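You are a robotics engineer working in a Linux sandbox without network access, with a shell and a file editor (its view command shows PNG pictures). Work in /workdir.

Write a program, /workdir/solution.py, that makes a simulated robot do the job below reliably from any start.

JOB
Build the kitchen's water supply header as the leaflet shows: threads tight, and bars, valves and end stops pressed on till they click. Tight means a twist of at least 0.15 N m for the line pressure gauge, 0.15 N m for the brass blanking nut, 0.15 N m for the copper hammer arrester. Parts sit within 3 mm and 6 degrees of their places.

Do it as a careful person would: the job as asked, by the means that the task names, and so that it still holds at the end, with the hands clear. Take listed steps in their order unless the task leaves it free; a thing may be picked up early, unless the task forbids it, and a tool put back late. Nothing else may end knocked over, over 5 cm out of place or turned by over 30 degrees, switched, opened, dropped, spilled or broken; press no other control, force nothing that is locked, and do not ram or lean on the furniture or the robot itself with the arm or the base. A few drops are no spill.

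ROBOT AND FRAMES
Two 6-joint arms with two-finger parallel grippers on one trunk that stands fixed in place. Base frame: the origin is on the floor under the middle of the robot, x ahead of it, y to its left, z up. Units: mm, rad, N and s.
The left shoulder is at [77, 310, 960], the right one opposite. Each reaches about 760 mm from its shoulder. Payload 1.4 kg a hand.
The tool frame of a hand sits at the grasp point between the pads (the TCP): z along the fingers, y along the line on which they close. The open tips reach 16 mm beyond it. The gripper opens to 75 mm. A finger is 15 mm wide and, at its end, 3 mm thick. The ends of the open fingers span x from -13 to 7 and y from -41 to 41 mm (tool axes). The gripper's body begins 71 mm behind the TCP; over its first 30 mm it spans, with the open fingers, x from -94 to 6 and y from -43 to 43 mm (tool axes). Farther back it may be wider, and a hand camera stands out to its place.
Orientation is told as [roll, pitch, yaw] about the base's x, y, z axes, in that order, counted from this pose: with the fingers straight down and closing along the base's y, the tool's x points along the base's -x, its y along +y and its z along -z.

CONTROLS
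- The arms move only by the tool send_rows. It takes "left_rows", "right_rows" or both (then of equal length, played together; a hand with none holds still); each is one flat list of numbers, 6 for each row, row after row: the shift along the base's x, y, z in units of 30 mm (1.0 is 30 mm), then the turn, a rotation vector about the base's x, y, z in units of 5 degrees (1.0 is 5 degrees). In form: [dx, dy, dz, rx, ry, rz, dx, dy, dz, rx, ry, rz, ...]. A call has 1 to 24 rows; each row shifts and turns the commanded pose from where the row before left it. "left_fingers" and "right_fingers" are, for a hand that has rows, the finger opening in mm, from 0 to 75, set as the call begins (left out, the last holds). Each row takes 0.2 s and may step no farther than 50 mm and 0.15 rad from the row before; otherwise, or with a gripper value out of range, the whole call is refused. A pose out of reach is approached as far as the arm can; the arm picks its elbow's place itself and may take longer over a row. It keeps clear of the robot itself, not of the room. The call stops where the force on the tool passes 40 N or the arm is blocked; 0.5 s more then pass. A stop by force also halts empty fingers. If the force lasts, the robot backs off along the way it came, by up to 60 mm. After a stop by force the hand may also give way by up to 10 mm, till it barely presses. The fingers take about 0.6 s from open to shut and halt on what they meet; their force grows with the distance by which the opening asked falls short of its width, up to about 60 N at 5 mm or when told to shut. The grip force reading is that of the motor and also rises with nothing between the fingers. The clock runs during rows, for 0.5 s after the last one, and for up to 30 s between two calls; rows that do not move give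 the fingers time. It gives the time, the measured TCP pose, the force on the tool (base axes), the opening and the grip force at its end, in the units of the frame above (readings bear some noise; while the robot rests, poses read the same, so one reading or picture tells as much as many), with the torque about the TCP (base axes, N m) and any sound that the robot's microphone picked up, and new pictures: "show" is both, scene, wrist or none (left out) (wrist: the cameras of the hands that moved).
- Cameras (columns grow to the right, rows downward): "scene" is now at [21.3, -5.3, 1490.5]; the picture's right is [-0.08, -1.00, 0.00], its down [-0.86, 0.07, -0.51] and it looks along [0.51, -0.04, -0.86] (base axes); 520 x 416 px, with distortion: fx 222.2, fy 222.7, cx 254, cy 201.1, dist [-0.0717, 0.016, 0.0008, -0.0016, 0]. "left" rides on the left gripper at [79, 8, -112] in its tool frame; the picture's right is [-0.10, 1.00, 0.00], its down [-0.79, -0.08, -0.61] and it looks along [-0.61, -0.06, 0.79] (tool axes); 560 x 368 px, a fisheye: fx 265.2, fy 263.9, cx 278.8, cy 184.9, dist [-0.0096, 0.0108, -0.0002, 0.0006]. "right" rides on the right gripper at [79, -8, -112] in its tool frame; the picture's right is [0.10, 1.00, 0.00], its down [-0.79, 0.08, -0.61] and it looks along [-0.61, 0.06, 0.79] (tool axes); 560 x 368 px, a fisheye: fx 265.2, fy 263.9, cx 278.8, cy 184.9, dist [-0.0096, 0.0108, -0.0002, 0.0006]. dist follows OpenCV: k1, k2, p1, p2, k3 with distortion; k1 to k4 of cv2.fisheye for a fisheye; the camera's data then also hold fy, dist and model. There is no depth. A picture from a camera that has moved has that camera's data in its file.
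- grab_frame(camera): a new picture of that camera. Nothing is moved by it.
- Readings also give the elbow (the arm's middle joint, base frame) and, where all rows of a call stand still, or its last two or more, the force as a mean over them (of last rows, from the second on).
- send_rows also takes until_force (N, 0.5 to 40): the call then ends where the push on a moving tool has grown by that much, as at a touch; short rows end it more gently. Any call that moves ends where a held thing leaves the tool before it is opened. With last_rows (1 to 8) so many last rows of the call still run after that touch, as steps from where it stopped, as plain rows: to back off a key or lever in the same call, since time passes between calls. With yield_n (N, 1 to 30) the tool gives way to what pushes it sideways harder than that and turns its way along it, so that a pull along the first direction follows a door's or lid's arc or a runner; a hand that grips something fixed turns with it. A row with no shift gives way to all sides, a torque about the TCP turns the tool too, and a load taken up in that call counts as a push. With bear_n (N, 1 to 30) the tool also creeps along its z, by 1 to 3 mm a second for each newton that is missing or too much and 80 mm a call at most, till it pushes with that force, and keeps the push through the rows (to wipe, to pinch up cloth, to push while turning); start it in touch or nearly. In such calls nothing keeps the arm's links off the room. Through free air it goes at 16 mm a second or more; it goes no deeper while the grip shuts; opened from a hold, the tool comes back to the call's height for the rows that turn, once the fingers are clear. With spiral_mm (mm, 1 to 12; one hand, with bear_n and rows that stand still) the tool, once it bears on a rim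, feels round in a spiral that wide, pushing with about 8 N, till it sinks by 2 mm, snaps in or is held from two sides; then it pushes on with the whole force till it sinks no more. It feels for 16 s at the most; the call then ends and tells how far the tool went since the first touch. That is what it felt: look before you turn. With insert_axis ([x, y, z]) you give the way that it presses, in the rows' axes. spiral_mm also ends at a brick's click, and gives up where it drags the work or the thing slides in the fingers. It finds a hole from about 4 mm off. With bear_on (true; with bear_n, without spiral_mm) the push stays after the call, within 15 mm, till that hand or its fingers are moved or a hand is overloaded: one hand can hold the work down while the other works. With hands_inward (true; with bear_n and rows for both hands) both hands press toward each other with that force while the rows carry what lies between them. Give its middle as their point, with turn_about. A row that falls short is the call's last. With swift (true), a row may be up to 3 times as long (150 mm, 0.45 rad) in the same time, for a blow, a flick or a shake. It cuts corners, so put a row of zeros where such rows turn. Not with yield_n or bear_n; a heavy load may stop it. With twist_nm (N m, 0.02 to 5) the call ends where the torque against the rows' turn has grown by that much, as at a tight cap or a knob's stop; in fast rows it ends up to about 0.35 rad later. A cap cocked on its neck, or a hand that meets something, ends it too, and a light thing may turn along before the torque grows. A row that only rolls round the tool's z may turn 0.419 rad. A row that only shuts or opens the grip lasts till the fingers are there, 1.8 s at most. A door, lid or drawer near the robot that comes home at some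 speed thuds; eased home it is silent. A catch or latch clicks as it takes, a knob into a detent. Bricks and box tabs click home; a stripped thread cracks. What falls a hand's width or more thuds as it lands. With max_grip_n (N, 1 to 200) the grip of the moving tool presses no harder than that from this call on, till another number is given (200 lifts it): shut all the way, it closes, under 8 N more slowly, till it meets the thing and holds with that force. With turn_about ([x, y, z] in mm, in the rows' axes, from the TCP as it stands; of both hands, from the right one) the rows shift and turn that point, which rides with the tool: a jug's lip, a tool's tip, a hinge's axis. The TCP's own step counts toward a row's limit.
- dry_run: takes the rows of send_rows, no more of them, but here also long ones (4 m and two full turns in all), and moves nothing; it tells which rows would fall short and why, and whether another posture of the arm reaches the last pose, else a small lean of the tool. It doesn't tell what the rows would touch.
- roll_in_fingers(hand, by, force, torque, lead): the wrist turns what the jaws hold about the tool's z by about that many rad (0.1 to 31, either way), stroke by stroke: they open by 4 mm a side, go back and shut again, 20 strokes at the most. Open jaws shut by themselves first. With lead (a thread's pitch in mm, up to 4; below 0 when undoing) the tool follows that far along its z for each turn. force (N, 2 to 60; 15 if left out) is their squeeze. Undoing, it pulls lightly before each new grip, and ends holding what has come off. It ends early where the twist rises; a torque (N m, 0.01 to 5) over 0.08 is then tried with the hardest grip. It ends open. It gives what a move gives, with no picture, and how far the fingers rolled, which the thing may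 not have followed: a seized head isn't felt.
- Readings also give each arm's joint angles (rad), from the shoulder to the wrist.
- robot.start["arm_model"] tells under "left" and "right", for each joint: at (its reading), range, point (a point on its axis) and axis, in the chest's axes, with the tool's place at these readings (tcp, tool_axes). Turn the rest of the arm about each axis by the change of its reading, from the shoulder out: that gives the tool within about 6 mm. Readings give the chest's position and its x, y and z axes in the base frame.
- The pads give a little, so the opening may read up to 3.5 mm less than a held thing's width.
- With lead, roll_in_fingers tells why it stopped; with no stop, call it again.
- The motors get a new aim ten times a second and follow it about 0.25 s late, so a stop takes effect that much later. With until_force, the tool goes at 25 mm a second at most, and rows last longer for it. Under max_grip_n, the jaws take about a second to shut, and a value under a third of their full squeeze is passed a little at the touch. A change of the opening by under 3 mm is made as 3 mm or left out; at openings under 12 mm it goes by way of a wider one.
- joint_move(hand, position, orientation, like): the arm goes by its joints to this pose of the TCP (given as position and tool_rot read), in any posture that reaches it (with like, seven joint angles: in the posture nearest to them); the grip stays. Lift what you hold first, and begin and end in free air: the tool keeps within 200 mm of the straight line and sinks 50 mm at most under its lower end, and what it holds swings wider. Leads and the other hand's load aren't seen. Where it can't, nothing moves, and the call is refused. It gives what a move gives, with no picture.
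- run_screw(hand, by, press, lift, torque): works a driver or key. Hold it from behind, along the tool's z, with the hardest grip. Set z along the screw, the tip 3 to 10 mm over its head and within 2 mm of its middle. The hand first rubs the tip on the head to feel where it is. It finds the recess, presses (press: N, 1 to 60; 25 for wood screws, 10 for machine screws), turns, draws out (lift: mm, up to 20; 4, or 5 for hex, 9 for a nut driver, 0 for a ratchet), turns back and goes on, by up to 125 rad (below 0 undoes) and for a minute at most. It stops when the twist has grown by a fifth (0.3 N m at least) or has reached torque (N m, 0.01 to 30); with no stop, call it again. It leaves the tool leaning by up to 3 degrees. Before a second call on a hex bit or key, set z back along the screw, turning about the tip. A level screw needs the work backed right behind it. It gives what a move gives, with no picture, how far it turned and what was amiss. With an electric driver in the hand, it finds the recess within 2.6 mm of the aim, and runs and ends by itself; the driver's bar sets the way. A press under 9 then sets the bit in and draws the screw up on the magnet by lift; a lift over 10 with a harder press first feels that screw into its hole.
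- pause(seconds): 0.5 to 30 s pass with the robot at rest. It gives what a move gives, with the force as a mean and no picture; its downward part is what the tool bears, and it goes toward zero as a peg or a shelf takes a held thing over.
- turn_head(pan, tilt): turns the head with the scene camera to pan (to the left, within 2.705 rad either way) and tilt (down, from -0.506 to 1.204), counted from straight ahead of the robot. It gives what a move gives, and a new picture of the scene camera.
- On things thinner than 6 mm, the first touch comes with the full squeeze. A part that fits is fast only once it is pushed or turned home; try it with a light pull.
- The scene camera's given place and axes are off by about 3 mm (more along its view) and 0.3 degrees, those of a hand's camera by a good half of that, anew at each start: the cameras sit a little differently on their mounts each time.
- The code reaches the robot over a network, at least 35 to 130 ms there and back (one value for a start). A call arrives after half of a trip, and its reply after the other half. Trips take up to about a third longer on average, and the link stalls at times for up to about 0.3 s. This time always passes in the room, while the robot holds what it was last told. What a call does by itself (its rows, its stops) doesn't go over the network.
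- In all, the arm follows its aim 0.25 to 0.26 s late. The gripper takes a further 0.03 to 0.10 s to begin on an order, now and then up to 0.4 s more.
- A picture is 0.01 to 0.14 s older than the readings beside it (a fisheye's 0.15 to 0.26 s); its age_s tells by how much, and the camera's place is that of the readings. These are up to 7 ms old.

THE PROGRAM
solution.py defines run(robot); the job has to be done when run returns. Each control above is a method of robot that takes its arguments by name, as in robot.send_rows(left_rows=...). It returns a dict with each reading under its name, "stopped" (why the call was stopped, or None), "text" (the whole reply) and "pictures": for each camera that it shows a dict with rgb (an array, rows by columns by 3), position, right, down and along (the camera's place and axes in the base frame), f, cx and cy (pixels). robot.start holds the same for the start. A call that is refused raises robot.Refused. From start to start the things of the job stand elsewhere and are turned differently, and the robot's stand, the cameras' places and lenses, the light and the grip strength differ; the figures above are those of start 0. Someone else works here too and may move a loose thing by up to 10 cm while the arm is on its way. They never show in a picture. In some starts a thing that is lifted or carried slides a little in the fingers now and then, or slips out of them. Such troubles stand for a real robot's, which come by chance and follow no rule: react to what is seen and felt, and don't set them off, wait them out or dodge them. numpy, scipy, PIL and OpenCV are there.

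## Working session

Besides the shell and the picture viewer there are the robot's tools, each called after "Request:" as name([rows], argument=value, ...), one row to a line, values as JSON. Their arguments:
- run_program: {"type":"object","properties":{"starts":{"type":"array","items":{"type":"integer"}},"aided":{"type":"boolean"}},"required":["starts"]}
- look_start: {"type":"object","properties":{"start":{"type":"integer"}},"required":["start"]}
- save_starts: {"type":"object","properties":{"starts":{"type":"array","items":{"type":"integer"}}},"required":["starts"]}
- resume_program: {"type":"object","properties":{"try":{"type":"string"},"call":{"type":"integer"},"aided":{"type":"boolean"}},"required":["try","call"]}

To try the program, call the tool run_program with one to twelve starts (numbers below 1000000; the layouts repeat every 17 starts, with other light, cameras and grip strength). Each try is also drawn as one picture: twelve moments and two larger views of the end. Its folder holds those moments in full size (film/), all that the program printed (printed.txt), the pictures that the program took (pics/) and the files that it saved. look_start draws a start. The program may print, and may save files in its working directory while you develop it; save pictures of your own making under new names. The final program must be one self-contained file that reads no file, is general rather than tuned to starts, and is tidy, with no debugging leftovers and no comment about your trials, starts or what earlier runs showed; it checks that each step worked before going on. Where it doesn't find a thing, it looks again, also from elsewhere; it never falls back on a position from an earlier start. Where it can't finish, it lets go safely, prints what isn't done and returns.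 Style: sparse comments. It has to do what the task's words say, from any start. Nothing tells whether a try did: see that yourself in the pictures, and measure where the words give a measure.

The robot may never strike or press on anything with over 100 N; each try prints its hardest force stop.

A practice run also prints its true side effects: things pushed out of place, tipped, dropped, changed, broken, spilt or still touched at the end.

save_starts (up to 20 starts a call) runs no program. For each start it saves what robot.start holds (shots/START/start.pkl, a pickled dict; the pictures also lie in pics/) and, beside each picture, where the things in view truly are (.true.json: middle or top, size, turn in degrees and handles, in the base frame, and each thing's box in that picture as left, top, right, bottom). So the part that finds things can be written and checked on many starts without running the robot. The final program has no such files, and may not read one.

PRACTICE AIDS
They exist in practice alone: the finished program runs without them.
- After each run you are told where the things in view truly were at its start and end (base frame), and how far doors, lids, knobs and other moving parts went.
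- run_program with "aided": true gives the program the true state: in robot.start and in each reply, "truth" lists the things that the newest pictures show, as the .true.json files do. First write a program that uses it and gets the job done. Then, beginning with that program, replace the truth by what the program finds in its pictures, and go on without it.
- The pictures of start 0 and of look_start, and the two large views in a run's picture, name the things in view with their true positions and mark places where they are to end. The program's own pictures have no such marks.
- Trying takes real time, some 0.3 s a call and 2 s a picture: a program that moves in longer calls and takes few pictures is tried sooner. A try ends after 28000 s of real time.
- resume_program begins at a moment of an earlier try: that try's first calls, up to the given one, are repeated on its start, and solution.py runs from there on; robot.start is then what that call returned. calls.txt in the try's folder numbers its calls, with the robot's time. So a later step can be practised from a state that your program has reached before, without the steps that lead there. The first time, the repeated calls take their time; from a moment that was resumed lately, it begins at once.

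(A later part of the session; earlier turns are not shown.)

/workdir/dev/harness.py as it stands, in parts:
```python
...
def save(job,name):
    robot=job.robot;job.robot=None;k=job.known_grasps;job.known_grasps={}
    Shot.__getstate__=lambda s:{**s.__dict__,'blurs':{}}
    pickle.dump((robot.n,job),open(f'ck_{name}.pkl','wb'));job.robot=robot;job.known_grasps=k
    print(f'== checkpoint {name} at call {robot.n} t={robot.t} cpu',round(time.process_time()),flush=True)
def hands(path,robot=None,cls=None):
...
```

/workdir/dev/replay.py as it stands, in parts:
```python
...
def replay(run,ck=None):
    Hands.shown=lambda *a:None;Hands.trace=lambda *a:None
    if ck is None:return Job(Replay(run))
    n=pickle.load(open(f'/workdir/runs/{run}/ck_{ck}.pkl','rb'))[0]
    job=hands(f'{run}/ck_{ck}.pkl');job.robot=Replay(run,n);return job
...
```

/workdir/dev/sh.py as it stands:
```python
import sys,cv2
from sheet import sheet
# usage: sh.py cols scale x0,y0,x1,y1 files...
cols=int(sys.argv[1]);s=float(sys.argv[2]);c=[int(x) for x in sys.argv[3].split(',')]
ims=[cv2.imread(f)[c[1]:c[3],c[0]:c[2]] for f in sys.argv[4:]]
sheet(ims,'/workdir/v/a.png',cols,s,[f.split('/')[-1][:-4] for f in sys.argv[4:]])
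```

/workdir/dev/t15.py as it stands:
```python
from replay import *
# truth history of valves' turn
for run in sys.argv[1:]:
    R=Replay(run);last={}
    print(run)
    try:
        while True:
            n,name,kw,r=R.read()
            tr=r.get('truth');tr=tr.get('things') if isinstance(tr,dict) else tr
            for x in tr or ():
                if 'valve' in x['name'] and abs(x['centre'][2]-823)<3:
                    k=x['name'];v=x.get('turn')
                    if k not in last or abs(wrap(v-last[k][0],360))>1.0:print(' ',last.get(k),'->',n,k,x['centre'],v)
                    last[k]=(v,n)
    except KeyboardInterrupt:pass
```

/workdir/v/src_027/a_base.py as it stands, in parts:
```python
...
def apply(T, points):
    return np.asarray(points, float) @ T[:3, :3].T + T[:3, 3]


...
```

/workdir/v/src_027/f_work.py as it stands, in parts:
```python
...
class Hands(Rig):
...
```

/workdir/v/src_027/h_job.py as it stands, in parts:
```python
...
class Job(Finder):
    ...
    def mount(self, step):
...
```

```bash
cd /workdir/dev; sed -i "s/x.get('turn')/x.get('yaw')/" t15.py; python3 t15.py 027_start85 027_start97 027_start88 027_start86 027_start94; grep -h "checkpoint" ../runs/027_start85/log.txt | tr '\n' ';' | sed 's/== checkpoint//g; s/cpu [0-9]*//g'; echo;  grep -h "checkpoint" ../runs/027_start97/log.txt | tr '\n' ';' | sed 's/== checkpoint//g; s/cpu [0-9]*//g'
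```

```text
027_start85
  None -> 415 red push-fit valve [583.0, 32.0, 823.0] -113.0
  (-113.0, 423) -> 424 red push-fit valve [320.0, -291.0, 823.0] -177.0
  (-177.0, 424) -> 424 red push-fit valve [583.0, 32.0, 823.0] -113.0
  (-113.0, 447) -> 448 red push-fit valve [582.0, 90.0, 823.0] -90.0
  (-90.0, 448) -> 448 red push-fit valve [583.0, 32.0, 823.0] -113.0
  (-113.0, 448) -> 449 red push-fit valve [582.0, 90.0, 823.0] -90.0
  (-90.0, 449) -> 449 red push-fit valve [583.0, 32.0, 823.0] -113.0
  (-113.0, 449) -> 450 red push-fit valve [582.0, 90.0, 823.0] -90.0
  (-90.0, 450) -> 450 red push-fit valve [583.0, 32.0, 823.0] -113.0
  (-113.0, 450) -> 451 red push-fit valve [582.0, 90.0, 823.0] -90.0
  (-90.0, 451) -> 451 red push-fit valve [583.0, 32.0, 823.0] -113.0
  (-113.0, 451) -> 452 red push-fit valve [582.0, 90.0, 823.0] -90.0
  (-90.0, 452) -> 452 red push-fit valve [583.0, 32.0, 823.0] -113.0
  (-113.0, 452) -> 453 red push-fit valve [582.0, 90.0, 823.0] -90.0
  (-90.0, 453) -> 453 red push-fit valve [583.0, 32.0, 823.0] -113.0
  (-113.0, 453) -> 454 red push-fit valve [582.0, 90.0, 823.0] -90.0
  (-90.0, 454) -> 454 red push-fit valve [583.0, 32.0, 823.0] -113.0
  (-113.0, 454) -> 455 red push-fit valve [582.0, 90.0, 823.0] -90.0
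  (-90.0, 455) -> 455 red push-fit valve [583.0, 32.0, 823.0] -113.0
  (-113.0, 455) -> 456 red push-fit valve [582.0, 90.0, 823.0] -90.0
  (-90.0, 456) -> 456 red push-fit valve [583.0, 32.0, 823.0] -113.0
  (-113.0, 456) -> 457 red push-fit valve [582.0, 90.0, 823.0] -90.0
  (-90.0, 457) -> 457 red push-fit valve [583.0, 32.0, 823.0] -113.0
  (-113.0, 457) -> 458 red push-fit valve [582.0, 90.0, 823.0] -90.0
  (-90.0, 458) -> 458 red push-fit valve [583.0, 32.0, 823.0] -113.0
  (-113.0, 458) -> 459 red push-fit valve [582.0, 90.0, 823.0] -90.0
  (-90.0, 459) -> 459 red push-fit valve [583.0, 32.0, 823.0] -113.0
  (-113.0, 459) -> 460 red push-fit valve [582.0, 90.0, 823.0] -90.0
  (-90.0, 460) -> 460 red push-fit valve [583.0, 32.0, 823.0] -113.0
  (-113.0, 460) -> 461 red push-fit valve [582.0, 90.0, 823.0] -90.0
  (-90.0, 461) -> 461 red push-fit valve [583.0, 32.0, 823.0] -113.0
  (-113.0, 461) -> 462 red push-fit valve [582.0, 90.0, 823.0] -90.0
  (-90.0, 462) -> 462 red push-fit valve [583.0, 32.0, 823.0] -113.0
  (-113.0, 462) -> 463 red push-fit valve [582.0, 90.0, 823.0] -90.0
  (-90.0, 463) -> 463 red push-fit valve [583.0, 32.0, 823.0] -113.0
  (-113.0, 463) -> 464 red push-fit valve [582.0, 90.0, 823.0] -90.0
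  (-90.0, 464) -> 464 red push-fit valve [583.0, 32.0, 823.0] -113.0
  (-113.0, 464) -> 465 red push-fit valve [582.0, 90.0, 823.0] -90.0
  (-90.0, 465) -> 465 red push-fit valve [583.0, 32.0, 823.0] -113.0
  (-113.0, 465) -> 466 red push-fit valve [582.0, 90.0, 823.0] -90.0
  (-90.0, 466) -> 466 red push-fit valve [583.0, 32.0, 823.0] -113.0
  (-113.0, 466) -> 467 red push-fit valve [582.0, 90.0, 823.0] -90.0
  (-90.0, 467) -> 467 red push-fit valve [583.0, 32.0, 823.0] -113.0
  (-113.0, 467) -> 468 red push-fit valve [582.0, 90.0, 823.0] -90.0
  (-90.0, 468) -> 468 red push-fit valve [583.0, 32.0, 823.0] -113.0
  None -> 468 blue push-fit valve [482.0, 30.0, 823.0] -91.0
  (-113.0, 468) -> 469 red push-fit valve [582.0, 90.0, 823.0] -90.0
  (-90.0, 469) -> 469 red push-fit valve [583.0, 32.0, 823.0] -113.0
  (-113.0, 469) -> 470 red push-fit valve [582.0, 90.0, 823.0] -90.0
  (-90.0, 470) -> 470 red push-fit valve [583.0, 32.0, 823.0] -113.0
  (-113.0, 470) -> 471 red push-fit valve [582.0, 90.0, 823.0] -90.0
  (-90.0, 471) -> 471 red push-fit valve [583.0, 32.0, 823.0] -113.0
  (-113.0, 471) -> 472 red push-fit valve [582.0, 90.0, 823.0] -90.0
  (-90.0, 472) -> 472 red push-fit valve [583.0, 32.0, 823.0] -113.0
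  (-113.0, 472) -> 473 red push-fit valve [582.0, 90.0, 823.0] -90.0
  (-90.0, 473) -> 473 red push-fit valve [583.0, 32.0, 823.0] -113.0
  (-113.0, 473) -> 474 red push-fit valve [582.0, 90.0, 823.0] -90.0
  (-90.0, 474) -> 474 red push-fit valve [583.0, 32.0, 823.0] -113.0
  (-113.0, 474) -> 475 red push-fit valve [582.0, 90.0, 823.0] -90.0
  (-90.0, 475) -> 475 red push-fit valve [583.0, 32.0, 823.0] -113.0
  (-113.0, 475) -> 476 red push-fit valve [582.0, 90.0, 823.0] -90.0
  (-90.0, 476) -> 476 red push-fit valve [583.0, 32.0, 823.0] -113.0
  (-113.0, 476) -> 477 red push-fit valve [582.0, 90.0, 823.0] -90.0
  (-90.0, 477) -> 477 red push-fit valve [583.0, 32.0, 823.0] -113.0
  (-113.0, 477) -> 478 red push-fit valve [582.0, 90.0, 823.0] -90.0
  (-90.0, 478) -> 478 red push-fit valve [583.0, 32.0, 823.0] -113.0
  (-113.0, 478) -> 479 red push-fit valve [582.0, 90.0, 823.0] -90.0
  (-90.0, 479) -> 479 red push-fit valve [583.0, 32.0, 823.0] -113.0
  (-113.0, 479) -> 480 red push-fit valve [582.0, 90.0, 823.0] -90.0
  (-90.0, 480) -> 480 red push-fit valve [583.0, 32.0, 823.0] -113.0
  (-113.0, 480) -> 481 red push-fit valve [582.0, 90.0, 823.0] -90.0
  (-90.0, 481) -> 481 red push-fit valve [583.0, 32.0, 823.0] -113.0
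  (-113.0, 481) -> 482 red push-fit valve [582.0, 90.0, 823.0] -90.0
  (-90.0, 482) -> 482 red push-fit valve [583.0, 32.0, 823.0] -113.0
  (-113.0, 482) -> 483 red push-fit valve [582.0, 90.0, 823.0] -90.0
  (-90.0, 483) -> 483 red push-fit valve [583.0, 32.0, 823.0] -113.0
  (-113.0, 483) -> 484 red push-fit valve [582.0, 90.0, 823.0] -90.0
  (-90.0, 484) -> 484 red push-fit valve [583.0, 32.0, 823.0] -113.0
  (-113.0, 484) -> 485 red push-fit valve [582.0, 90.0, 823.0] -90.0
  (-90.0, 485) -> 485 red push-fit valve [583.0, 32.0, 823.0] -113.0
  (-113.0, 485) -> 486 red push-fit valve [582.0, 90.0, 823.0] -90.0
  (-90.0, 486) -> 486 red push-fit valve [583.0, 32.0, 823.0] -113.0
  (-113.0, 486) -> 487 red push-fit valve [582.0, 90.0, 823.0] -90.0
  (-90.0, 487) -> 487 red push-fit valve [583.0, 32.0, 823.0] -113.0
  (-113.0, 487) -> 488 red push-fit valve [582.0, 90.0, 823.0] -90.0
  (-90.0, 488) -> 488 red push-fit valve [583.0, 32.0, 823.0] -113.0
  (-113.0, 488) -> 489 red push-fit valve [582.0, 90.0, 823.0] -90.0
  (-90.0, 489) -> 489 red push-fit valve [583.0, 32.0, 823.0] -113.0
  (-113.0, 489) -> 490 red push-fit valve [582.0, 90.0, 823.0] -90.0
  (-90.0, 490) -> 490 red push-fit valve [583.0, 32.0, 823.0] -113.0
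  (-113.0, 490) -> 491 red push-fit valve [582.0, 90.0, 823.0] -90.0
  (-90.0, 491) -> 491 red push-fit valve [583.0, 32.0, 823.0] -113.0
  (-113.0, 491) -> 492 red push-fit valve [582.0, 90.0, 823.0] -90.0
  (-90.0, 492) -> 492 red push-fit valve [583.0, 32.0, 823.0] -113.0
  (-113.0, 492) -> 493 red push-fit valve [582.0, 90.0, 823.0] -90.0
  (-90.0, 493) -> 493 red push-fit valve [583.0, 32.0, 823.0] -113.0
  (-113.0, 493) -> 494 red push-fit valve [582.0, 90.0, 823.0] -90.0
  (-90.0, 494) -> 494 red push-fit valve [583.0, 32.0, 823.0] -113.0
  (-113.0, 494) -> 495 red push-fit valve [582.0, 90.0, 823.0] -90.0
  (-90.0, 495) -> 495 red push-fit valve [583.0, 32.0, 823.0] -113.0
  (-113.0, 495) -> 496 red push-fit valve [582.0, 90.0, 823.0] -90.0
  (-90.0, 496) -> 496 red push-fit valve [583.0, 32.0, 823.0] -113.0
  (-113.0, 496) -> 497 red push-fit valve [582.0, 90.0, 823.0] -90.0
  (-90.0, 497) -> 497 red push-fit valve [583.0, 32.0, 823.0] -113.0
  (-113.0, 497) -> 498 red push-fit valve [582.0, 90.0, 823.0] -90.0
  (-90.0, 498) -> 498 red push-fit valve [583.0, 32.0, 823.0] -113.0
  (-113.0, 498) -> 499 red push-fit valve [582.0, 90.0, 823.0] -90.0
  (-90.0, 499) -> 499 red push-fit valve [583.0, 32.0, 823.0] -113.0
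  (-113.0, 499) -> 500 red push-fit valve [582.0, 90.0, 823.0] -90.0
  (-90.0, 500) -> 500 red push-fit valve [583.0, 32.0, 823.0] -113.0
  (-113.0, 500) -> 501 red push-fit valve [582.0, 90.0, 823.0] -90.0
  (-90.0, 501) -> 501 red push-fit valve [583.0, 32.0, 823.0] -113.0
  (-113.0, 501) -> 502 red push-fit valve [582.0, 90.0, 823.0] -90.0
  (-90.0, 502) -> 502 red push-fit valve [583.0, 32.0, 823.0] -113.0
  (-113.0, 502) -> 503 red push-fit valve [582.0, 90.0, 823.0] -90.0
  (-90.0, 503) -> 503 red push-fit valve [583.0, 32.0, 823.0] -113.0
  (-113.0, 503) -> 504 red push-fit valve [582.0, 90.0, 823.0] -90.0
  (-90.0, 504) -> 504 red push-fit valve [583.0, 32.0, 823.0] -113.0
  (-113.0, 504) -> 505 red push-fit valve [582.0, 90.0, 823.0] -90.0
  (-90.0, 505) -> 505 red push-fit valve [583.0, 32.0, 823.0] -113.0
  (-113.0, 505) -> 506 red push-fit valve [582.0, 90.0, 823.0] -90.0
  (-90.0, 506) -> 506 red push-fit valve [583.0, 32.0, 823.0] -113.0
  (-113.0, 506) -> 507 red push-fit valve [582.0, 90.0, 823.0] -90.0
  (-90.0, 507) -> 507 red push-fit valve [583.0, 32.0, 823.0] -113.0
  (-113.0, 507) -> 508 red push-fit valve [582.0, 90.0, 823.0] -90.0
  (-90.0, 508) -> 508 red push-fit valve [583.0, 32.0, 823.0] -113.0
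  (-113.0, 508) -> 509 red push-fit valve [582.0, 90.0, 823.0] -90.0
  (-90.0, 509) -> 509 red push-fit valve [583.0, 32.0, 823.0] -113.0
  (-113.0, 509) -> 510 red push-fit valve [582.0, 90.0, 823.0] -90.0
  (-90.0, 510) -> 510 red push-fit valve [583.0, 32.0, 823.0] -113.0
  (-113.0, 510) -> 511 red push-fit valve [582.0, 90.0, 823.0] -90.0
  (-90.0, 511) -> 511 red push-fit valve [583.0, 32.0, 823.0] -113.0
  (-113.0, 511) -> 512 red push-fit valve [582.0, 90.0, 823.0] -90.0
  (-90.0, 512) -> 512 red push-fit valve [583.0, 32.0, 823.0] -113.0
  (-113.0, 512) -> 513 red push-fit valve [582.0, 90.0, 823.0] -90.0
  (-90.0, 513) -> 513 red push-fit valve [583.0, 32.0, 823.0] -113.0
  (-113.0, 513) -> 514 red push-fit valve [582.0, 90.0, 823.0] -90.0
  (-90.0, 514) -> 514 red push-fit valve [583.0, 32.0, 823.0] -113.0
  (-113.0, 514) -> 515 red push-fit valve [582.0, 90.0, 823.0] -90.0
  (-90.0, 515) -> 515 red push-fit valve [583.0, 32.0, 823.0] -113.0
  (-113.0, 515) -> 516 red push-fit valve [582.0, 90.0, 823.0] -90.0
  (-90.0, 516) -> 516 red push-fit valve [583.0, 32.0, 823.0] -113.0
  (-113.0, 516) -> 517 red push-fit valve [582.0, 90.0, 823.0] -90.0
  (-90.0, 517) -> 517 red push-fit valve [583.0, 32.0, 823.0] -113.0
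  (-113.0, 517) -> 518 red push-fit valve [582.0, 90.0, 823.0] -90.0
  (-90.0, 518) -> 518 red push-fit valve [583.0, 32.0, 823.0] -113.0
  (-113.0, 518) -> 519 red push-fit valve [582.0, 90.0, 823.0] -90.0
  (-90.0, 519) -> 519 red push-fit valve [583.0, 32.0, 823.0] -113.0
  (-113.0, 519) -> 520 red push-fit valve [582.0, 90.0, 823.0] -90.0
  (-90.0, 520) -> 520 red push-fit valve [583.0, 32.0, 823.0] -113.0
  (-113.0, 520) -> 521 red push-fit valve [582.0, 90.0, 823.0] -90.0
  (-90.0, 521) -> 521 red push-fit valve [583.0, 32.0, 823.0] -113.0
  (-113.0, 521) -> 522 red push-fit valve [582.0, 90.0, 823.0] -90.0
  (-90.0, 522) -> 522 red push-fit valve [583.0, 32.0, 823.0] -113.0
  (-113.0, 522) -> 523 red push-fit valve [582.0, 90.0, 823.0] -90.0
  (-90.0, 523) -> 523 red push-fit valve [583.0, 32.0, 823.0] -113.0
  (-113.0, 523) -> 524 red push-fit valve [582.0, 90.0, 823.0] -90.0
  (-90.0, 524) -> 524 red push-fit valve [583.0, 32.0, 823.0] -113.0
  (-113.0, 524) -> 525 red push-fit valve [582.0, 90.0, 823.0] -90.0
  (-90.0, 525) -> 525 red push-fit valve [583.0, 32.0, 823.0] -113.0
  (-113.0, 525) -> 526 red push-fit valve [582.0, 90.0, 823.0] -90.0
  (-90.0, 526) -> 526 red push-fit valve [583.0, 32.0, 823.0] -113.0
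  (-113.0, 526) -> 527 red push-fit valve [582.0, 90.0, 823.0] -90.0
  (-90.0, 527) -> 527 red push-fit valve [583.0, 32.0, 823.0] -113.0
  (-113.0, 527) -> 528 red push-fit valve [582.0, 90.0, 823.0] -90.0
  (-90.0, 528) -> 528 red push-fit valve [583.0, 32.0, 823.0] -113.0
  (-113.0, 528) -> 529 red push-fit valve [582.0, 90.0, 823.0] -90.0
  (-90.0, 529) -> 529 red push-fit valve [583.0, 32.0, 823.0] -113.0
  (-113.0, 529) -> 530 red push-fit valve [582.0, 90.0, 823.0] -90.0
  (-90.0, 530) -> 530 red push-fit valve [583.0, 32.0, 823.0] -113.0
  (-113.0, 530) -> 531 red push-fit valve [582.0, 90.0, 823.0] -90.0
  (-90.0, 531) -> 531 red push-fit valve [583.0, 32.0, 823.0] -113.0
  (-113.0, 531) -> 532 red push-fit valve [582.0, 90.0, 823.0] -90.0
  (-90.0, 532) -> 532 red push-fit valve [583.0, 32.0, 823.0] -113.0
  (-113.0, 532) -> 533 red push-fit valve [582.0, 90.0, 823.0] -90.0
  (-90.0, 533) -> 533 red push-fit valve [583.0, 32.0, 823.0] -113.0
  (-113.0, 533) -> 534 red push-fit valve [582.0, 90.0, 823.0] -90.0
  (-90.0, 534) -> 534 red push-fit valve [583.0, 32.0, 823.0] -113.0
  (-113.0, 534) -> 535 red push-fit valve [582.0, 90.0, 823.0] -90.0
  (-90.0, 535) -> 535 red push-fit valve [583.0, 32.0, 823.0] -113.0
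  (-113.0, 535) -> 536 red push-fit valve [582.0, 90.0, 823.0] -90.0
  (-90.0, 536) -> 536 red push-fit valve [583.0, 32.0, 823.0] -113.0
  (-113.0, 536) -> 537 red push-fit valve [582.0, 90.0, 823.0] -90.0
  (-90.0, 537) -> 537 red push-fit valve [583.0, 32.0, 823.0] -113.0
  (-113.0, 537) -> 538 red push-fit valve [582.0, 90.0, 823.0] -90.0
  (-90.0, 538) -> 538 red push-fit valve [583.0, 32.0, 823.0] -113.0
  (-113.0, 538) -> 539 red push-fit valve [582.0, 90.0, 823.0] -90.0
  (-90.0, 539) -> 539 red push-fit valve [583.0, 32.0, 823.0] -113.0
  (-113.0, 539) -> 540 red push-fit valve [582.0, 90.0, 823.0] -90.0
  (-90.0, 540) -> 540 red push-fit valve [583.0, 32.0, 823.0] -113.0
  (-113.0, 540) -> 541 red push-fit valve [582.0, 90.0, 823.0] -90.0
  (-90.0, 541) -> 541 red push-fit valve [583.0, 32.0, 823.0] -113.0
  (-113.0, 541) -> 542 red push-fit valve [582.0, 90.0, 823.0] -90.0
  (-90.0, 542) -> 542 red push-fit valve [583.0, 32.0, 823.0] -113.0
  (-113.0, 542) -> 543 red push-fit valve [582.0, 90.0, 823.0] -90.0
  (-90.0, 543) -> 543 red push-fit valve [583.0, 32.0, 823.0] -113.0
  (-113.0, 543) -> 544 red push-fit valve [582.0, 90.0, 823.0] -90.0
  (-90.0, 544) -> 544 red push-fit valve [583.0, 32.0, 823.0] -113.0
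  (-113.0, 544) -> 545 red push-fit valve [582.0, 90.0, 823.0] -90.0
  (-90.0, 545) -> 545 red push-fit valve [583.0, 32.0, 823.0] -113.0
  (-113.0, 545) -> 546 red push-fit valve [582.0, 90.0, 823.0] -90.0
  (-90.0, 546) -> 546 red push-fit valve [583.0, 32.0, 823.0] -113.0
  (-113.0, 546) -> 547 red push-fit valve [582.0, 90.0, 823.0] -90.0
  (-90.0, 547) -> 547 red push-fit valve [583.0, 32.0, 823.0] -113.0
  (-113.0, 547) -> 548 red push-fit valve [582.0, 90.0, 823.0] -90.0
  (-90.0, 548) -> 548 red push-fit valve [583.0, 32.0, 823.0] -113.0
  (-113.0, 548) -> 549 red push-fit valve [582.0, 90.0, 823.0] -90.0
  (-90.0, 549) -> 549 red push-fit valve [583.0, 32.0, 823.0] -113.0
  (-113.0, 549) -> 550 red push-fit valve [582.0, 90.0, 823.0] -90.0
  (-90.0, 550) -> 550 red push-fit valve [583.0, 32.0, 823.0] -113.0
  (-113.0, 550) -> 551 red push-fit valve [582.0, 90.0, 823.0] -90.0
  (-90.0, 551) -> 551 red push-fit valve [583.0, 32.0, 823.0] -113.0
  (-113.0, 551) -> 552 red push-fit valve [582.0, 90.0, 823.0] -90.0
  (-90.0, 552) -> 552 red push-fit valve [583.0, 32.0, 823.0] -113.0
  (-113.0, 552) -> 553 red push-fit valve [582.0, 90.0, 823.0] -90.0
  (-90.0, 553) -> 553 red push-fit valve [583.0, 32.0, 823.0] -113.0
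  (-113.0, 553) -> 554 red push-fit valve [582.0, 90.0, 823.0] -90.0
  (-90.0, 554) -> 554 red push-fit valve [583.0, 32.0, 823.0] -113.0
< truncated lines 220-3181 >
...31) -> 831 blue push-fit valve [532.0, 80.0, 823.0] -91.0
  (-89.0, 832) -> 832 blue push-fit valve [532.0, 80.0, 823.0] -91.0
  (-89.0, 833) -> 833 blue push-fit valve [532.0, 80.0, 823.0] -91.0
  (-89.0, 834) -> 834 blue push-fit valve [532.0, 80.0, 823.0] -91.0
  (-89.0, 835) -> 835 blue push-fit valve [532.0, 80.0, 823.0] -91.0
  (-89.0, 836) -> 836 blue push-fit valve [532.0, 80.0, 823.0] -91.0
  (-89.0, 837) -> 837 blue push-fit valve [532.0, 80.0, 823.0] -91.0
  (-89.0, 838) -> 838 blue push-fit valve [532.0, 80.0, 823.0] -91.0
  (-89.0, 839) -> 839 blue push-fit valve [532.0, 80.0, 823.0] -91.0
  (-89.0, 840) -> 840 blue push-fit valve [532.0, 80.0, 823.0] -91.0
  (-89.0, 841) -> 841 blue push-fit valve [532.0, 80.0, 823.0] -91.0
  (-89.0, 842) -> 842 blue push-fit valve [532.0, 80.0, 823.0] -91.0
  (-89.0, 843) -> 843 blue push-fit valve [532.0, 80.0, 823.0] -91.0
  (-89.0, 844) -> 844 blue push-fit valve [532.0, 80.0, 823.0] -91.0
  (-89.0, 845) -> 845 blue push-fit valve [532.0, 80.0, 823.0] -91.0
  (-89.0, 846) -> 846 blue push-fit valve [532.0, 80.0, 823.0] -91.0
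  (-89.0, 847) -> 847 blue push-fit valve [532.0, 80.0, 823.0] -91.0
  (-89.0, 848) -> 848 blue push-fit valve [532.0, 80.0, 823.0] -91.0
  (-89.0, 849) -> 849 blue push-fit valve [532.0, 80.0, 823.0] -91.0
  (-89.0, 850) -> 850 blue push-fit valve [532.0, 80.0, 823.0] -91.0
  (-89.0, 851) -> 851 blue push-fit valve [532.0, 80.0, 823.0] -91.0
  (-89.0, 852) -> 852 blue push-fit valve [532.0, 80.0, 823.0] -91.0
  (-89.0, 853) -> 853 blue push-fit valve [532.0, 80.0, 823.0] -91.0
  (-89.0, 854) -> 854 blue push-fit valve [532.0, 80.0, 823.0] -91.0
  (-89.0, 855) -> 855 blue push-fit valve [532.0, 80.0, 823.0] -91.0
  (-89.0, 858) -> 858 blue push-fit valve [532.0, 80.0, 823.0] -91.0
  (-89.0, 859) -> 859 blue push-fit valve [532.0, 80.0, 823.0] -91.0
  (-89.0, 860) -> 860 blue push-fit valve [532.0, 80.0, 823.0] -91.0
  (-89.0, 861) -> 861 blue push-fit valve [532.0, 80.0, 823.0] -91.0
  (-89.0, 862) -> 862 blue push-fit valve [532.0, 80.0, 823.0] -91.0
  (-89.0, 863) -> 863 blue push-fit valve [532.0, 80.0, 823.0] -91.0
  (-89.0, 864) -> 864 blue push-fit valve [532.0, 80.0, 823.0] -91.0
  (-89.0, 865) -> 865 blue push-fit valve [532.0, 80.0, 823.0] -91.0
  (-89.0, 866) -> 866 blue push-fit valve [532.0, 80.0, 823.0] -91.0
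  (-89.0, 867) -> 867 blue push-fit valve [532.0, 80.0, 823.0] -91.0
  (-89.0, 868) -> 868 blue push-fit valve [532.0, 80.0, 823.0] -91.0
  (-89.0, 869) -> 869 blue push-fit valve [532.0, 80.0, 823.0] -91.0
  (-89.0, 870) -> 870 blue push-fit valve [532.0, 80.0, 823.0] -91.0
  (-89.0, 871) -> 871 blue push-fit valve [532.0, 80.0, 823.0] -91.0
  (-89.0, 872) -> 872 blue push-fit valve [532.0, 80.0, 823.0] -91.0
  (-89.0, 873) -> 873 blue push-fit valve [532.0, 80.0, 823.0] -91.0
  (-89.0, 874) -> 874 blue push-fit valve [532.0, 80.0, 823.0] -91.0
  (-89.0, 875) -> 875 blue push-fit valve [532.0, 80.0, 823.0] -91.0
  (-89.0, 876) -> 876 blue push-fit valve [532.0, 80.0, 823.0] -91.0
  (-89.0, 877) -> 877 blue push-fit valve [532.0, 80.0, 823.0] -91.0
  (-89.0, 878) -> 878 blue push-fit valve [532.0, 80.0, 823.0] -91.0
  (-89.0, 879) -> 879 blue push-fit valve [532.0, 80.0, 823.0] -91.0
  (-89.0, 880) -> 880 blue push-fit valve [532.0, 80.0, 823.0] -91.0
  (-89.0, 881) -> 881 blue push-fit valve [532.0, 80.0, 823.0] -91.0
  (-89.0, 882) -> 882 blue push-fit valve [532.0, 80.0, 823.0] -91.0
  (-89.0, 883) -> 883 blue push-fit valve [532.0, 80.0, 823.0] -91.0
  (-89.0, 884) -> 884 blue push-fit valve [532.0, 80.0, 823.0] -91.0
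  (-89.0, 885) -> 885 blue push-fit valve [532.0, 80.0, 823.0] -91.0
  (-89.0, 886) -> 886 blue push-fit valve [532.0, 80.0, 823.0] -91.0
  (-89.0, 887) -> 887 blue push-fit valve [532.0, 80.0, 823.0] -91.0
  (-89.0, 888) -> 888 blue push-fit valve [532.0, 80.0, 823.0] -91.0
  (-89.0, 889) -> 889 blue push-fit valve [532.0, 80.0, 823.0] -91.0
  (-89.0, 890) -> 890 blue push-fit valve [532.0, 80.0, 823.0] -91.0
  (-89.0, 891) -> 891 blue push-fit valve [532.0, 80.0, 823.0] -91.0
  (-89.0, 892) -> 892 blue push-fit valve [532.0, 80.0, 823.0] -91.0
  (-89.0, 893) -> 893 blue push-fit valve [532.0, 80.0, 823.0] -91.0
  (-89.0, 894) -> 894 blue push-fit valve [532.0, 80.0, 823.0] -91.0
  (-89.0, 895) -> 895 blue push-fit valve [532.0, 80.0, 823.0] -91.0
  (-89.0, 896) -> 896 blue push-fit valve [532.0, 80.0, 823.0] -91.0
  (-89.0, 897) -> 897 blue push-fit valve [532.0, 80.0, 823.0] -91.0
  (-89.0, 898) -> 898 blue push-fit valve [532.0, 80.0, 823.0] -91.0
  (-89.0, 899) -> 899 blue push-fit valve [532.0, 80.0, 823.0] -91.0
  (-89.0, 900) -> 900 blue push-fit valve [532.0, 80.0, 823.0] -91.0
  (-89.0, 901) -> 901 blue push-fit valve [532.0, 80.0, 823.0] -91.0
  (-89.0, 902) -> 902 blue push-fit valve [532.0, 80.0, 823.0] -91.0
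  (-89.0, 903) -> 903 blue push-fit valve [532.0, 80.0, 823.0] -91.0
  (-89.0, 904) -> 904 blue push-fit valve [532.0, 80.0, 823.0] -91.0
  (-89.0, 905) -> 905 blue push-fit valve [532.0, 80.0, 823.0] -91.0
  (-89.0, 906) -> 906 blue push-fit valve [532.0, 80.0, 823.0] -91.0
  (-89.0, 907) -> 907 blue push-fit valve [532.0, 80.0, 823.0] -91.0
  (-89.0, 908) -> 908 blue push-fit valve [532.0, 80.0, 823.0] -91.0
  (-89.0, 909) -> 909 blue push-fit valve [532.0, 80.0, 823.0] -91.0
  (-89.0, 910) -> 910 blue push-fit valve [532.0, 80.0, 823.0] -91.0
  (-89.0, 913) -> 913 blue push-fit valve [532.0, 80.0, 823.0] -91.0
  (-89.0, 914) -> 914 blue push-fit valve [532.0, 80.0, 823.0] -91.0
  (-89.0, 915) -> 915 blue push-fit valve [532.0, 80.0, 823.0] -91.0
  (-89.0, 916) -> 916 blue push-fit valve [532.0, 80.0, 823.0] -91.0
  (-89.0, 917) -> 917 blue push-fit valve [532.0, 80.0, 823.0] -91.0
  (-89.0, 918) -> 918 blue push-fit valve [532.0, 80.0, 823.0] -91.0
  (-89.0, 919) -> 919 blue push-fit valve [532.0, 80.0, 823.0] -91.0
  (-89.0, 920) -> 920 blue push-fit valve [532.0, 80.0, 823.0] -91.0
  (-89.0, 921) -> 921 blue push-fit valve [532.0, 80.0, 823.0] -91.0
  (-89.0, 922) -> 922 blue push-fit valve [532.0, 80.0, 823.0] -91.0
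  (-89.0, 923) -> 923 blue push-fit valve [532.0, 80.0, 823.0] -91.0
  (-89.0, 924) -> 924 blue push-fit valve [532.0, 80.0, 823.0] -91.0
  (-89.0, 925) -> 925 blue push-fit valve [532.0, 80.0, 823.0] -91.0
  (-89.0, 926) -> 926 blue push-fit valve [532.0, 80.0, 823.0] -91.0
  (-89.0, 927) -> 927 blue push-fit valve [532.0, 80.0, 823.0] -91.0
  (-89.0, 928) -> 928 blue push-fit valve [532.0, 80.0, 823.0] -91.0
  (-89.0, 929) -> 929 blue push-fit valve [532.0, 80.0, 823.0] -91.0
  (-89.0, 930) -> 930 blue push-fit valve [532.0, 80.0, 823.0] -91.0
  (-89.0, 931) -> 931 blue push-fit valve [532.0, 80.0, 823.0] -91.0
  (-89.0, 932) -> 932 blue push-fit valve [532.0, 80.0, 823.0] -91.0
  (-89.0, 933) -> 933 blue push-fit valve [532.0, 80.0, 823.0] -91.0
  (-89.0, 934) -> 934 blue push-fit valve [532.0, 80.0, 823.0] -91.0
  (-89.0, 935) -> 935 blue push-fit valve [532.0, 80.0, 823.0] -91.0
  (-89.0, 936) -> 936 blue push-fit valve [532.0, 80.0, 823.0] -91.0
  (-89.0, 937) -> 937 blue push-fit valve [532.0, 80.0, 823.0] -91.0
  (-89.0, 938) -> 938 blue push-fit valve [532.0, 80.0, 823.0] -91.0
  (-89.0, 939) -> 939 blue push-fit valve [532.0, 80.0, 823.0] -91.0
  (-89.0, 940) -> 940 blue push-fit valve [532.0, 80.0, 823.0] -91.0
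  (-89.0, 941) -> 941 blue push-fit valve [532.0, 80.0, 823.0] -91.0
  (-89.0, 942) -> 942 blue push-fit valve [532.0, 80.0, 823.0] -91.0
  (-89.0, 943) -> 943 blue push-fit valve [532.0, 80.0, 823.0] -91.0
  (-89.0, 944) -> 944 blue push-fit valve [532.0, 80.0, 823.0] -91.0
  (-89.0, 945) -> 945 blue push-fit valve [532.0, 80.0, 823.0] -91.0
  (-89.0, 946) -> 946 blue push-fit valve [532.0, 80.0, 823.0] -91.0
  (-89.0, 947) -> 947 blue push-fit valve [532.0, 80.0, 823.0] -91.0
  (-89.0, 948) -> 948 blue push-fit valve [532.0, 80.0, 823.0] -91.0
  (-89.0, 949) -> 949 blue push-fit valve [532.0, 80.0, 823.0] -91.0
  (-89.0, 950) -> 950 blue push-fit valve [532.0, 80.0, 823.0] -91.0
  (-89.0, 951) -> 951 blue push-fit valve [532.0, 80.0, 823.0] -91.0
  (-89.0, 952) -> 952 blue push-fit valve [532.0, 80.0, 823.0] -91.0
  (-89.0, 953) -> 953 blue push-fit valve [532.0, 80.0, 823.0] -91.0
  (-89.0, 954) -> 954 blue push-fit valve [532.0, 80.0, 823.0] -91.0
  (-89.0, 955) -> 955 blue push-fit valve [532.0, 80.0, 823.0] -91.0
  (-89.0, 956) -> 956 blue push-fit valve [532.0, 80.0, 823.0] -91.0
  (-89.0, 957) -> 957 blue push-fit valve [532.0, 80.0, 823.0] -91.0
  (-89.0, 958) -> 958 blue push-fit valve [532.0, 80.0, 823.0] -91.0
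  (-89.0, 959) -> 959 blue push-fit valve [532.0, 80.0, 823.0] -91.0
  (-89.0, 960) -> 960 blue push-fit valve [532.0, 80.0, 823.0] -91.0
  (-89.0, 961) -> 961 blue push-fit valve [532.0, 80.0, 823.0] -91.0
  (-89.0, 962) -> 962 blue push-fit valve [532.0, 80.0, 823.0] -91.0
  (-89.0, 963) -> 963 blue push-fit valve [532.0, 80.0, 823.0] -91.0
  (-89.0, 964) -> 964 blue push-fit valve [532.0, 80.0, 823.0] -91.0
  (-89.0, 965) -> 965 blue push-fit valve [532.0, 80.0, 823.0] -91.0
  (-89.0, 966) -> 966 blue push-fit valve [532.0, 80.0, 823.0] -91.0
  (-89.0, 967) -> 967 blue push-fit valve [532.0, 80.0, 823.0] -91.0
  (-89.0, 968) -> 968 blue push-fit valve [532.0, 80.0, 823.0] -91.0
  (-89.0, 969) -> 969 blue push-fit valve [532.0, 80.0, 823.0] -91.0
  (-89.0, 970) -> 970 blue push-fit valve [532.0, 80.0, 823.0] -91.0
  (-89.0, 971) -> 971 blue push-fit valve [532.0, 80.0, 823.0] -91.0
  (-89.0, 972) -> 972 blue push-fit valve [532.0, 80.0, 823.0] -91.0
  (-89.0, 973) -> 973 blue push-fit valve [533.0, 79.0, 824.0] -91.0
  (-89.0, 974) -> 974 blue push-fit valve [533.0, 80.0, 824.0] -91.0
  (-89.0, 975) -> 975 blue push-fit valve [533.0, 80.0, 824.0] -91.0
  (-89.0, 976) -> 976 blue push-fit valve [533.0, 79.0, 824.0] -91.0
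  (-89.0, 977) -> 977 blue push-fit valve [533.0, 79.0, 824.0] -91.0
  (-89.0, 978) -> 978 blue push-fit valve [532.0, 80.0, 824.0] -92.0
  (-92.0, 978) -> 979 blue push-fit valve [532.0, 20.0, 823.0] -90.0
  (-89.0, 979) -> 979 blue push-fit valve [532.0, 80.0, 824.0] -92.0
  (-92.0, 979) -> 980 blue push-fit valve [532.0, 20.0, 823.0] -90.0
  (-89.0, 980) -> 980 blue push-fit valve [532.0, 80.0, 824.0] -92.0
  (-92.0, 980) -> 981 blue push-fit valve [532.0, 20.0, 823.0] -90.0
  (-89.0, 981) -> 981 blue push-fit valve [532.0, 80.0, 824.0] -92.0
  (-92.0, 981) -> 982 blue push-fit valve [532.0, 20.0, 823.0] -90.0
  (-89.0, 982) -> 982 blue push-fit valve [532.0, 80.0, 824.0] -92.0
  (-92.0, 982) -> 983 blue push-fit valve [532.0, 20.0, 823.0] -90.0
  (-89.0, 983) -> 983 blue push-fit valve [532.0, 80.0, 824.0] -92.0
  (-92.0, 983) -> 984 blue push-fit valve [532.0, 20.0, 823.0] -90.0
  (-89.0, 984) -> 984 blue push-fit valve [532.0, 80.0, 824.0] -92.0
  (-92.0, 984) -> 985 blue push-fit valve [532.0, 20.0, 823.0] -90.0
  (-89.0, 985) -> 985 blue push-fit valve [532.0, 80.0, 824.0] -92.0
  (-92.0, 985) -> 986 blue push-fit valve [532.0, 20.0, 823.0] -90.0
  (-89.0, 986) -> 986 blue push-fit valve [532.0, 80.0, 824.0] -92.0
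  (-92.0, 986) -> 987 blue push-fit valve [532.0, 20.0, 823.0] -90.0
  (-89.0, 987) -> 987 blue push-fit valve [532.0, 80.0, 824.0] -92.0
  (-92.0, 987) -> 988 blue push-fit valve [532.0, 20.0, 823.0] -90.0
  (-89.0, 988) -> 988 blue push-fit valve [532.0, 80.0, 824.0] -92.0
  (-92.0, 988) -> 989 blue push-fit valve [532.0, 20.0, 823.0] -90.0
  (-89.0, 989) -> 989 blue push-fit valve [532.0, 79.0, 824.0] -92.0
  (-92.0, 989) -> 990 blue push-fit valve [532.0, 20.0, 823.0] -90.0
  (-89.0, 990) -> 990 blue push-fit valve [533.0, 79.0, 824.0] -92.0
  (-92.0, 990) -> 991 blue push-fit valve [532.0, 20.0, 823.0] -90.0
  (-90.0, 991) -> 991 blue push-fit valve [533.0, 139.0, 824.0] -88.0
  (-88.0, 991) -> 991 blue push-fit valve [533.0, 79.0, 824.0] -92.0
  (-92.0, 991) -> 992 blue push-fit valve [532.0, 20.0, 823.0] -90.0
  (-90.0, 992) -> 992 blue push-fit valve [533.0, 139.0, 824.0] -88.0
  (-88.0, 992) -> 992 blue push-fit valve [533.0, 79.0, 824.0] -92.0
  (-92.0, 992) -> 993 blue push-fit valve [532.0, 20.0, 823.0] -90.0
  (-90.0, 993) -> 993 blue push-fit valve [533.0, 139.0, 824.0] -88.0
  (-88.0, 993) -> 993 blue push-fit valve [533.0, 79.0, 824.0] -92.0
  (-92.0, 993) -> 994 blue push-fit valve [532.0, 20.0, 823.0] -90.0
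  (-90.0, 994) -> 994 blue push-fit valve [533.0, 139.0, 824.0] -88.0
  (-88.0, 994) -> 994 blue push-fit valve [533.0, 79.0, 824.0] -92.0
  (-92.0, 994) -> 995 blue push-fit valve [532.0, 20.0, 823.0] -90.0
  (-90.0, 995) -> 995 blue push-fit valve [533.0, 139.0, 824.0] -88.0
  (-88.0, 995) -> 995 blue push-fit valve [533.0, 79.0, 824.0] -92.0
  (-92.0, 995) -> 996 blue push-fit valve [532.0, 20.0, 823.0] -90.0
  (-90.0, 996) -> 996 blue push-fit valve [533.0, 139.0, 824.0] -88.0
  (-88.0, 996) -> 996 blue push-fit valve [533.0, 79.0, 824.0] -92.0
  (-92.0, 996) -> 997 blue push-fit valve [532.0, 20.0, 823.0] -90.0
  (-90.0, 997) -> 997 blue push-fit valve [533.0, 139.0, 824.0] -88.0
  (-88.0, 997) -> 997 blue push-fit valve [533.0, 79.0, 824.0] -93.0
  (-93.0, 997) -> 998 blue push-fit valve [532.0, 20.0, 823.0] -90.0
  (-90.0, 998) -> 998 blue push-fit valve [533.0, 139.0, 824.0] -88.0
  (-88.0, 998) -> 998 blue push-fit valve [533.0, 79.0, 824.0] -93.0
  (-93.0, 998) -> 999 blue push-fit valve [532.0, 20.0, 823.0] -90.0
  (-90.0, 999) -> 999 blue push-fit valve [533.0, 139.0, 824.0] -88.0
  (-88.0, 999) -> 999 blue push-fit valve [533.0, 79.0, 824.0] -93.0
  (-93.0, 999) -> 1000 blue push-fit valve [532.0, 20.0, 823.0] -90.0
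  (-90.0, 1000) -> 1000 blue push-fit valve [533.0, 139.0, 824.0] -88.0
  (-88.0, 1000) -> 1000 blue push-fit valve [533.0, 79.0, 824.0] -93.0
  (-93.0, 1000) -> 1001 blue push-fit valve [532.0, 20.0, 823.0] -90.0
  (-90.0, 1001) -> 1001 blue push-fit valve [533.0, 139.0, 824.0] -88.0
  (-88.0, 1001) -> 1001 blue push-fit valve [532.0, 80.0, 824.0] -93.0
 stock at call 59 t=129.0 ; 00 at call 82 t=168.1 ; 01 at call 108 t=206.1 ; 02 at call 269 t=487.3 ; 03 at call 383 t=676.2 ; 04 at call 419 t=738.6 ; 05 at call 452 t=800.2 ; 06 at call 472 t=834.9 ; 07 at call 492 t=865.7 ; 08 at call 511 t=897.6 ; 09 at call 676 t=1142.9 ; 10 at call 703 t=1183.4 ; 11 at call 755 t=1247.4 ; 12 at call 772 t=1272.8 ; 13 at call 789 t=1297.4 ; 14 at call 809 t=1326.3 ; 15 at call 831 t=1361.1 ; 16 at call 851 t=1390.2 ; 17 at call 869 t=1419.9 ; 18 at call 917 t=1499.8 ; 19 at call 937 t=1533.1 ;
 stock at call 63 t=146.9 ; 00 at call 86 t=184.8 ; 01 at call 109 t=222.9 ; 02 at call 262 t=512.2 ; 03 at call 379 t=717.2 ; 04 at call 416 t=777.0 ; 05 at call 507 t=962.3 ; 06 at call 531 t=1001.3 ; 07 at call 552 t=1036.8 ; 08 at call 642 t=1215.1 ; 09 at call 780 t=1455.0 ; 10 at call 801 t=1490.5 ; 11 at call 822 t=1526.2 ; 12 at call 838 t=1553.6 ; 13 at call 861 t=1585.9 ; 14 at call 878 t=1613.2 ; 15 at call 898 t=1648.2 ; 16 at call 915 t=1674.6 ; 17 at call 933 t=1705.0 ; 18 at call 952 t=1735.2 ; 19 at call 970 t=1766.5 ;
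```

```bash
cd /workdir/dev; sed -i "s/k=x\['name'\];/k=x['name'][:4]+str([round((c+8)\/25) for c in x['centre'][:2]]);/" t15.py; python3 t15.py 027_start97 | cut -c1-120 | head -24; sed -n '/checkpoint 03/,/checkpoint 04/p' ../runs/027_start85/log.txt | cut -c1-220 | head -40
```

```text
027_start97
  None -> 412 red [26, 2] [632.0, 30.0, 823.0] -89.0
  None -> 447 red [26, 4] [633.0, 88.0, 824.0] 112.0
  (111.0, 460) -> 503 red [26, 4] [634.0, 86.0, 823.0] -59.0
  None -> 527 blue[22, 2] [532.0, 30.0, 823.0] -91.0
  None -> 548 blue[22, -1] [532.0, -30.0, 823.0] -92.0
  None -> 586 blue[22, 4] [533.0, 88.0, 824.0] 112.0
  (113.0, 597) -> 598 blue[22, 4] [533.0, 87.0, 823.0] 115.0
  (115.0, 598) -> 638 blue[22, 4] [532.0, 90.0, 823.0] -89.0
== checkpoint 03 at call 383 t=676.2 cpu 72
LEG red valve right False 2.6 h [ 0.  0. 40.] from (-26, 20) to (120, 20) [347.3  -1.4 739.2] [0. 0. 1.]
  #385 look red valve q [69] [ 534.1 -295.   748.9] [ -0.4  -0.2 -64. ] err [-0.4 -1.2 -1.1] tilt 0
  #392 look red valve q [58, 57, 58] [343.1  -2.4 754.1] [ 0.  -3.1 80.6] inhand [ 4.5 -3.5 38.5] (40, 20) err [-4.  -1.4 -0.9] tilt 3
  #398 look red valve q [64] [348.6  -2.2 739.9] [ 0.4 -0.1 77.4] err [-4.3 -1.4 -0.1] tilt 0
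LEG red valve left True 0.4 h [ 0.  0. 40.] from (-113, 40) to (-10, 39) [587.1  28.7 793.4] [ 0. -0.  1.]
  #401 look red valve q [64] [348.7  -1.8 739.4] [-0.1  0.3 78.2] err [-4.2 -0.6 -0.6] tilt 0
  #407 look red valve q [58] [587.   30.5 819.6] [  -1.3    1.4 -177. ] inhand [-0.3  0.  40.8] (167, 40) err [-1.5 -2.9 -0.4] tilt 1
  #410 t=728.0 lower red valve 0 [ 0. -0.  0.] [-0.2 -0.  11.9  0.2  0.4 -0.2]
  #411 look red valve q [53, 54, 31] [587.2  28.6 804.9] [  -1.1    0.5 -180. ] inhand [-0.2 -0.1 40.9] (167, 40) err [-1.4 -3.6 -1.1] tilt 0
  #411 t=728.0 lower red valve 0 [ 0. -0.  0.] [ 0.  -0.2 11.5  0.2  0.1  0. ]
  #412 t=730.4 press red valve 4 [-1.3 -0.1  6. ] [ 0.2 -0.1  6.1  0.  -0.1 -0.3]
  #413 t=731.7 press red valve 9 [ 2.4 -1.   9.7] [ 0.6 -0.4  5.2 -0.2 -0.2  0.1]
  #414 t=733.1 press red valve 14 [-6.1  2.5 14.3] [-0.2  0.1  3.3 -0.   0.2  0.1]
  #415  ['heard: snap']
  #415 t=734.5 press red valve 19 [-0.5  0.4 17.4] [-0.4 -0.9 -0.6 -0.2  0.1 -0.2]
  #419 look red valve q [61] [586.9  28.5 793.9] [   0.4   -0.2 -178.4] err [-2.2 -3.4 -0.1] tilt 0
  #419 t=738.6 check red valve [0.2 0.2 0.5] [0.3 0.9 1.5]
== checkpoint 04 at call 419 t=738.6 cpu 77
```

```bash
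cd /workdir; python3 dev/sh.py 3 1 300,100,820,560 runs/027_start85/ov_0385_right.jpg runs/027_start85/ov_0398_right.jpg runs/027_start85/ov_0401_left.jpg runs/027_start85/ov_0407_left.jpg runs/027_start85/ov_0411_left.jpg runs/027_start85/ov_0419_left.jpg
```

```text
(no output)
```

View /workdir/v/a.png

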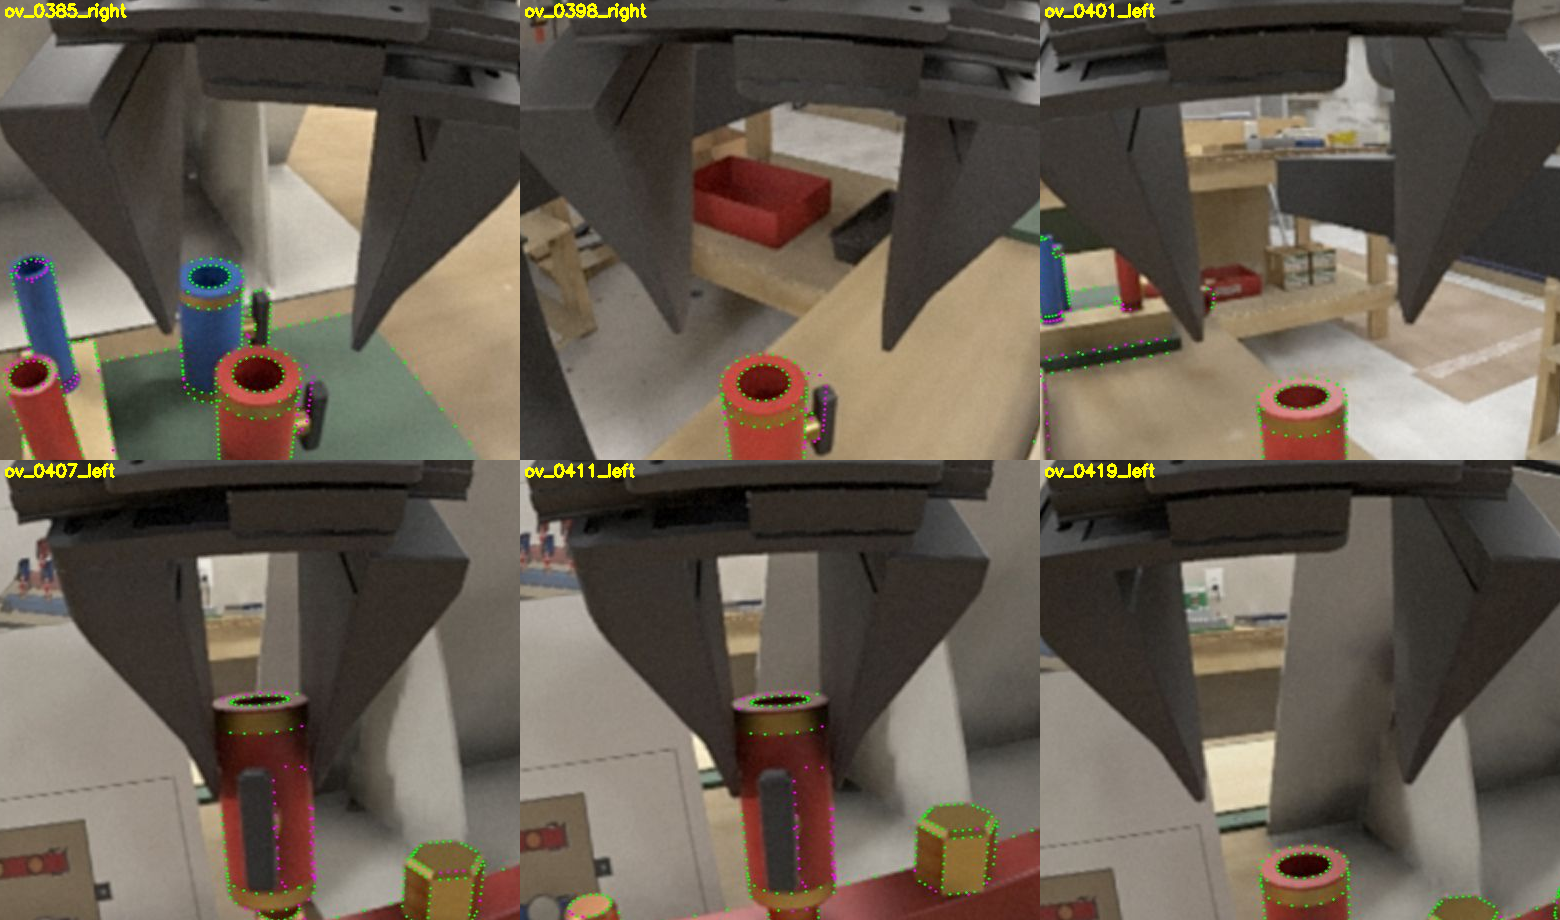

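```bash
cd /workdir/dev; cat > t16.py <<'E'
from replay import *
# collect valve looks: (world pickle) for offline lever tests
out=[]
for run in sys.argv[1:]:
    job=replay(run,'03')
    def shown(s,shot,things):
        for t in things:
            if t.kind=='valve':
                c=apply(t.T,t.shape.middle);C=[x for x in s.robot.truth or () if 'valve' in x['name'] and t.colour in x['name']]
                x=min(C,key=lambda x:norm(c-x['centre'])) if C else None
                if x and norm(c-x['centre'])>25:x=None
                r=s.robot;s.robot=None;k=s.known_grasps;s.known_grasps={};shot.blurs={}
                out.append((run,r.n,x,pickle.dumps((s,shot,t))));s.robot=r;s.known_grasps=k
    Hands.shown=shown
    sys.stdout=open('/dev/null','w')
    try:
        for step in STEPS[4:9]:job.mount(step)
    except (KeyboardInterrupt,Trouble) as e:print(run,repr(e),file=sys.stderr)
    sys.stdout=sys.__stdout__
    print(run,len(out))
pickle.dump(out,open('/workdir/v/valves_%s.pkl'%sys.argv[1][-2:],'wb'))
E
(python3 t16.py 027_start85 027_start97 027_start90 &  python3 t16.py 027_start86 027_start88 027_start94; wait) 2>&1 | tail; ls -la ../v/valves_*
```

```text
027_start86 23
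027_start88 46
027_start94 75
027_start85 26
027_start97 75
027_start90 104
-rw-r--r-- 1 agent agent 195399492 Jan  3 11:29 ../v/valves_85.pkl
-rw-r--r-- 1 agent agent 140222908 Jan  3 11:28 ../v/valves_86.pkl
```

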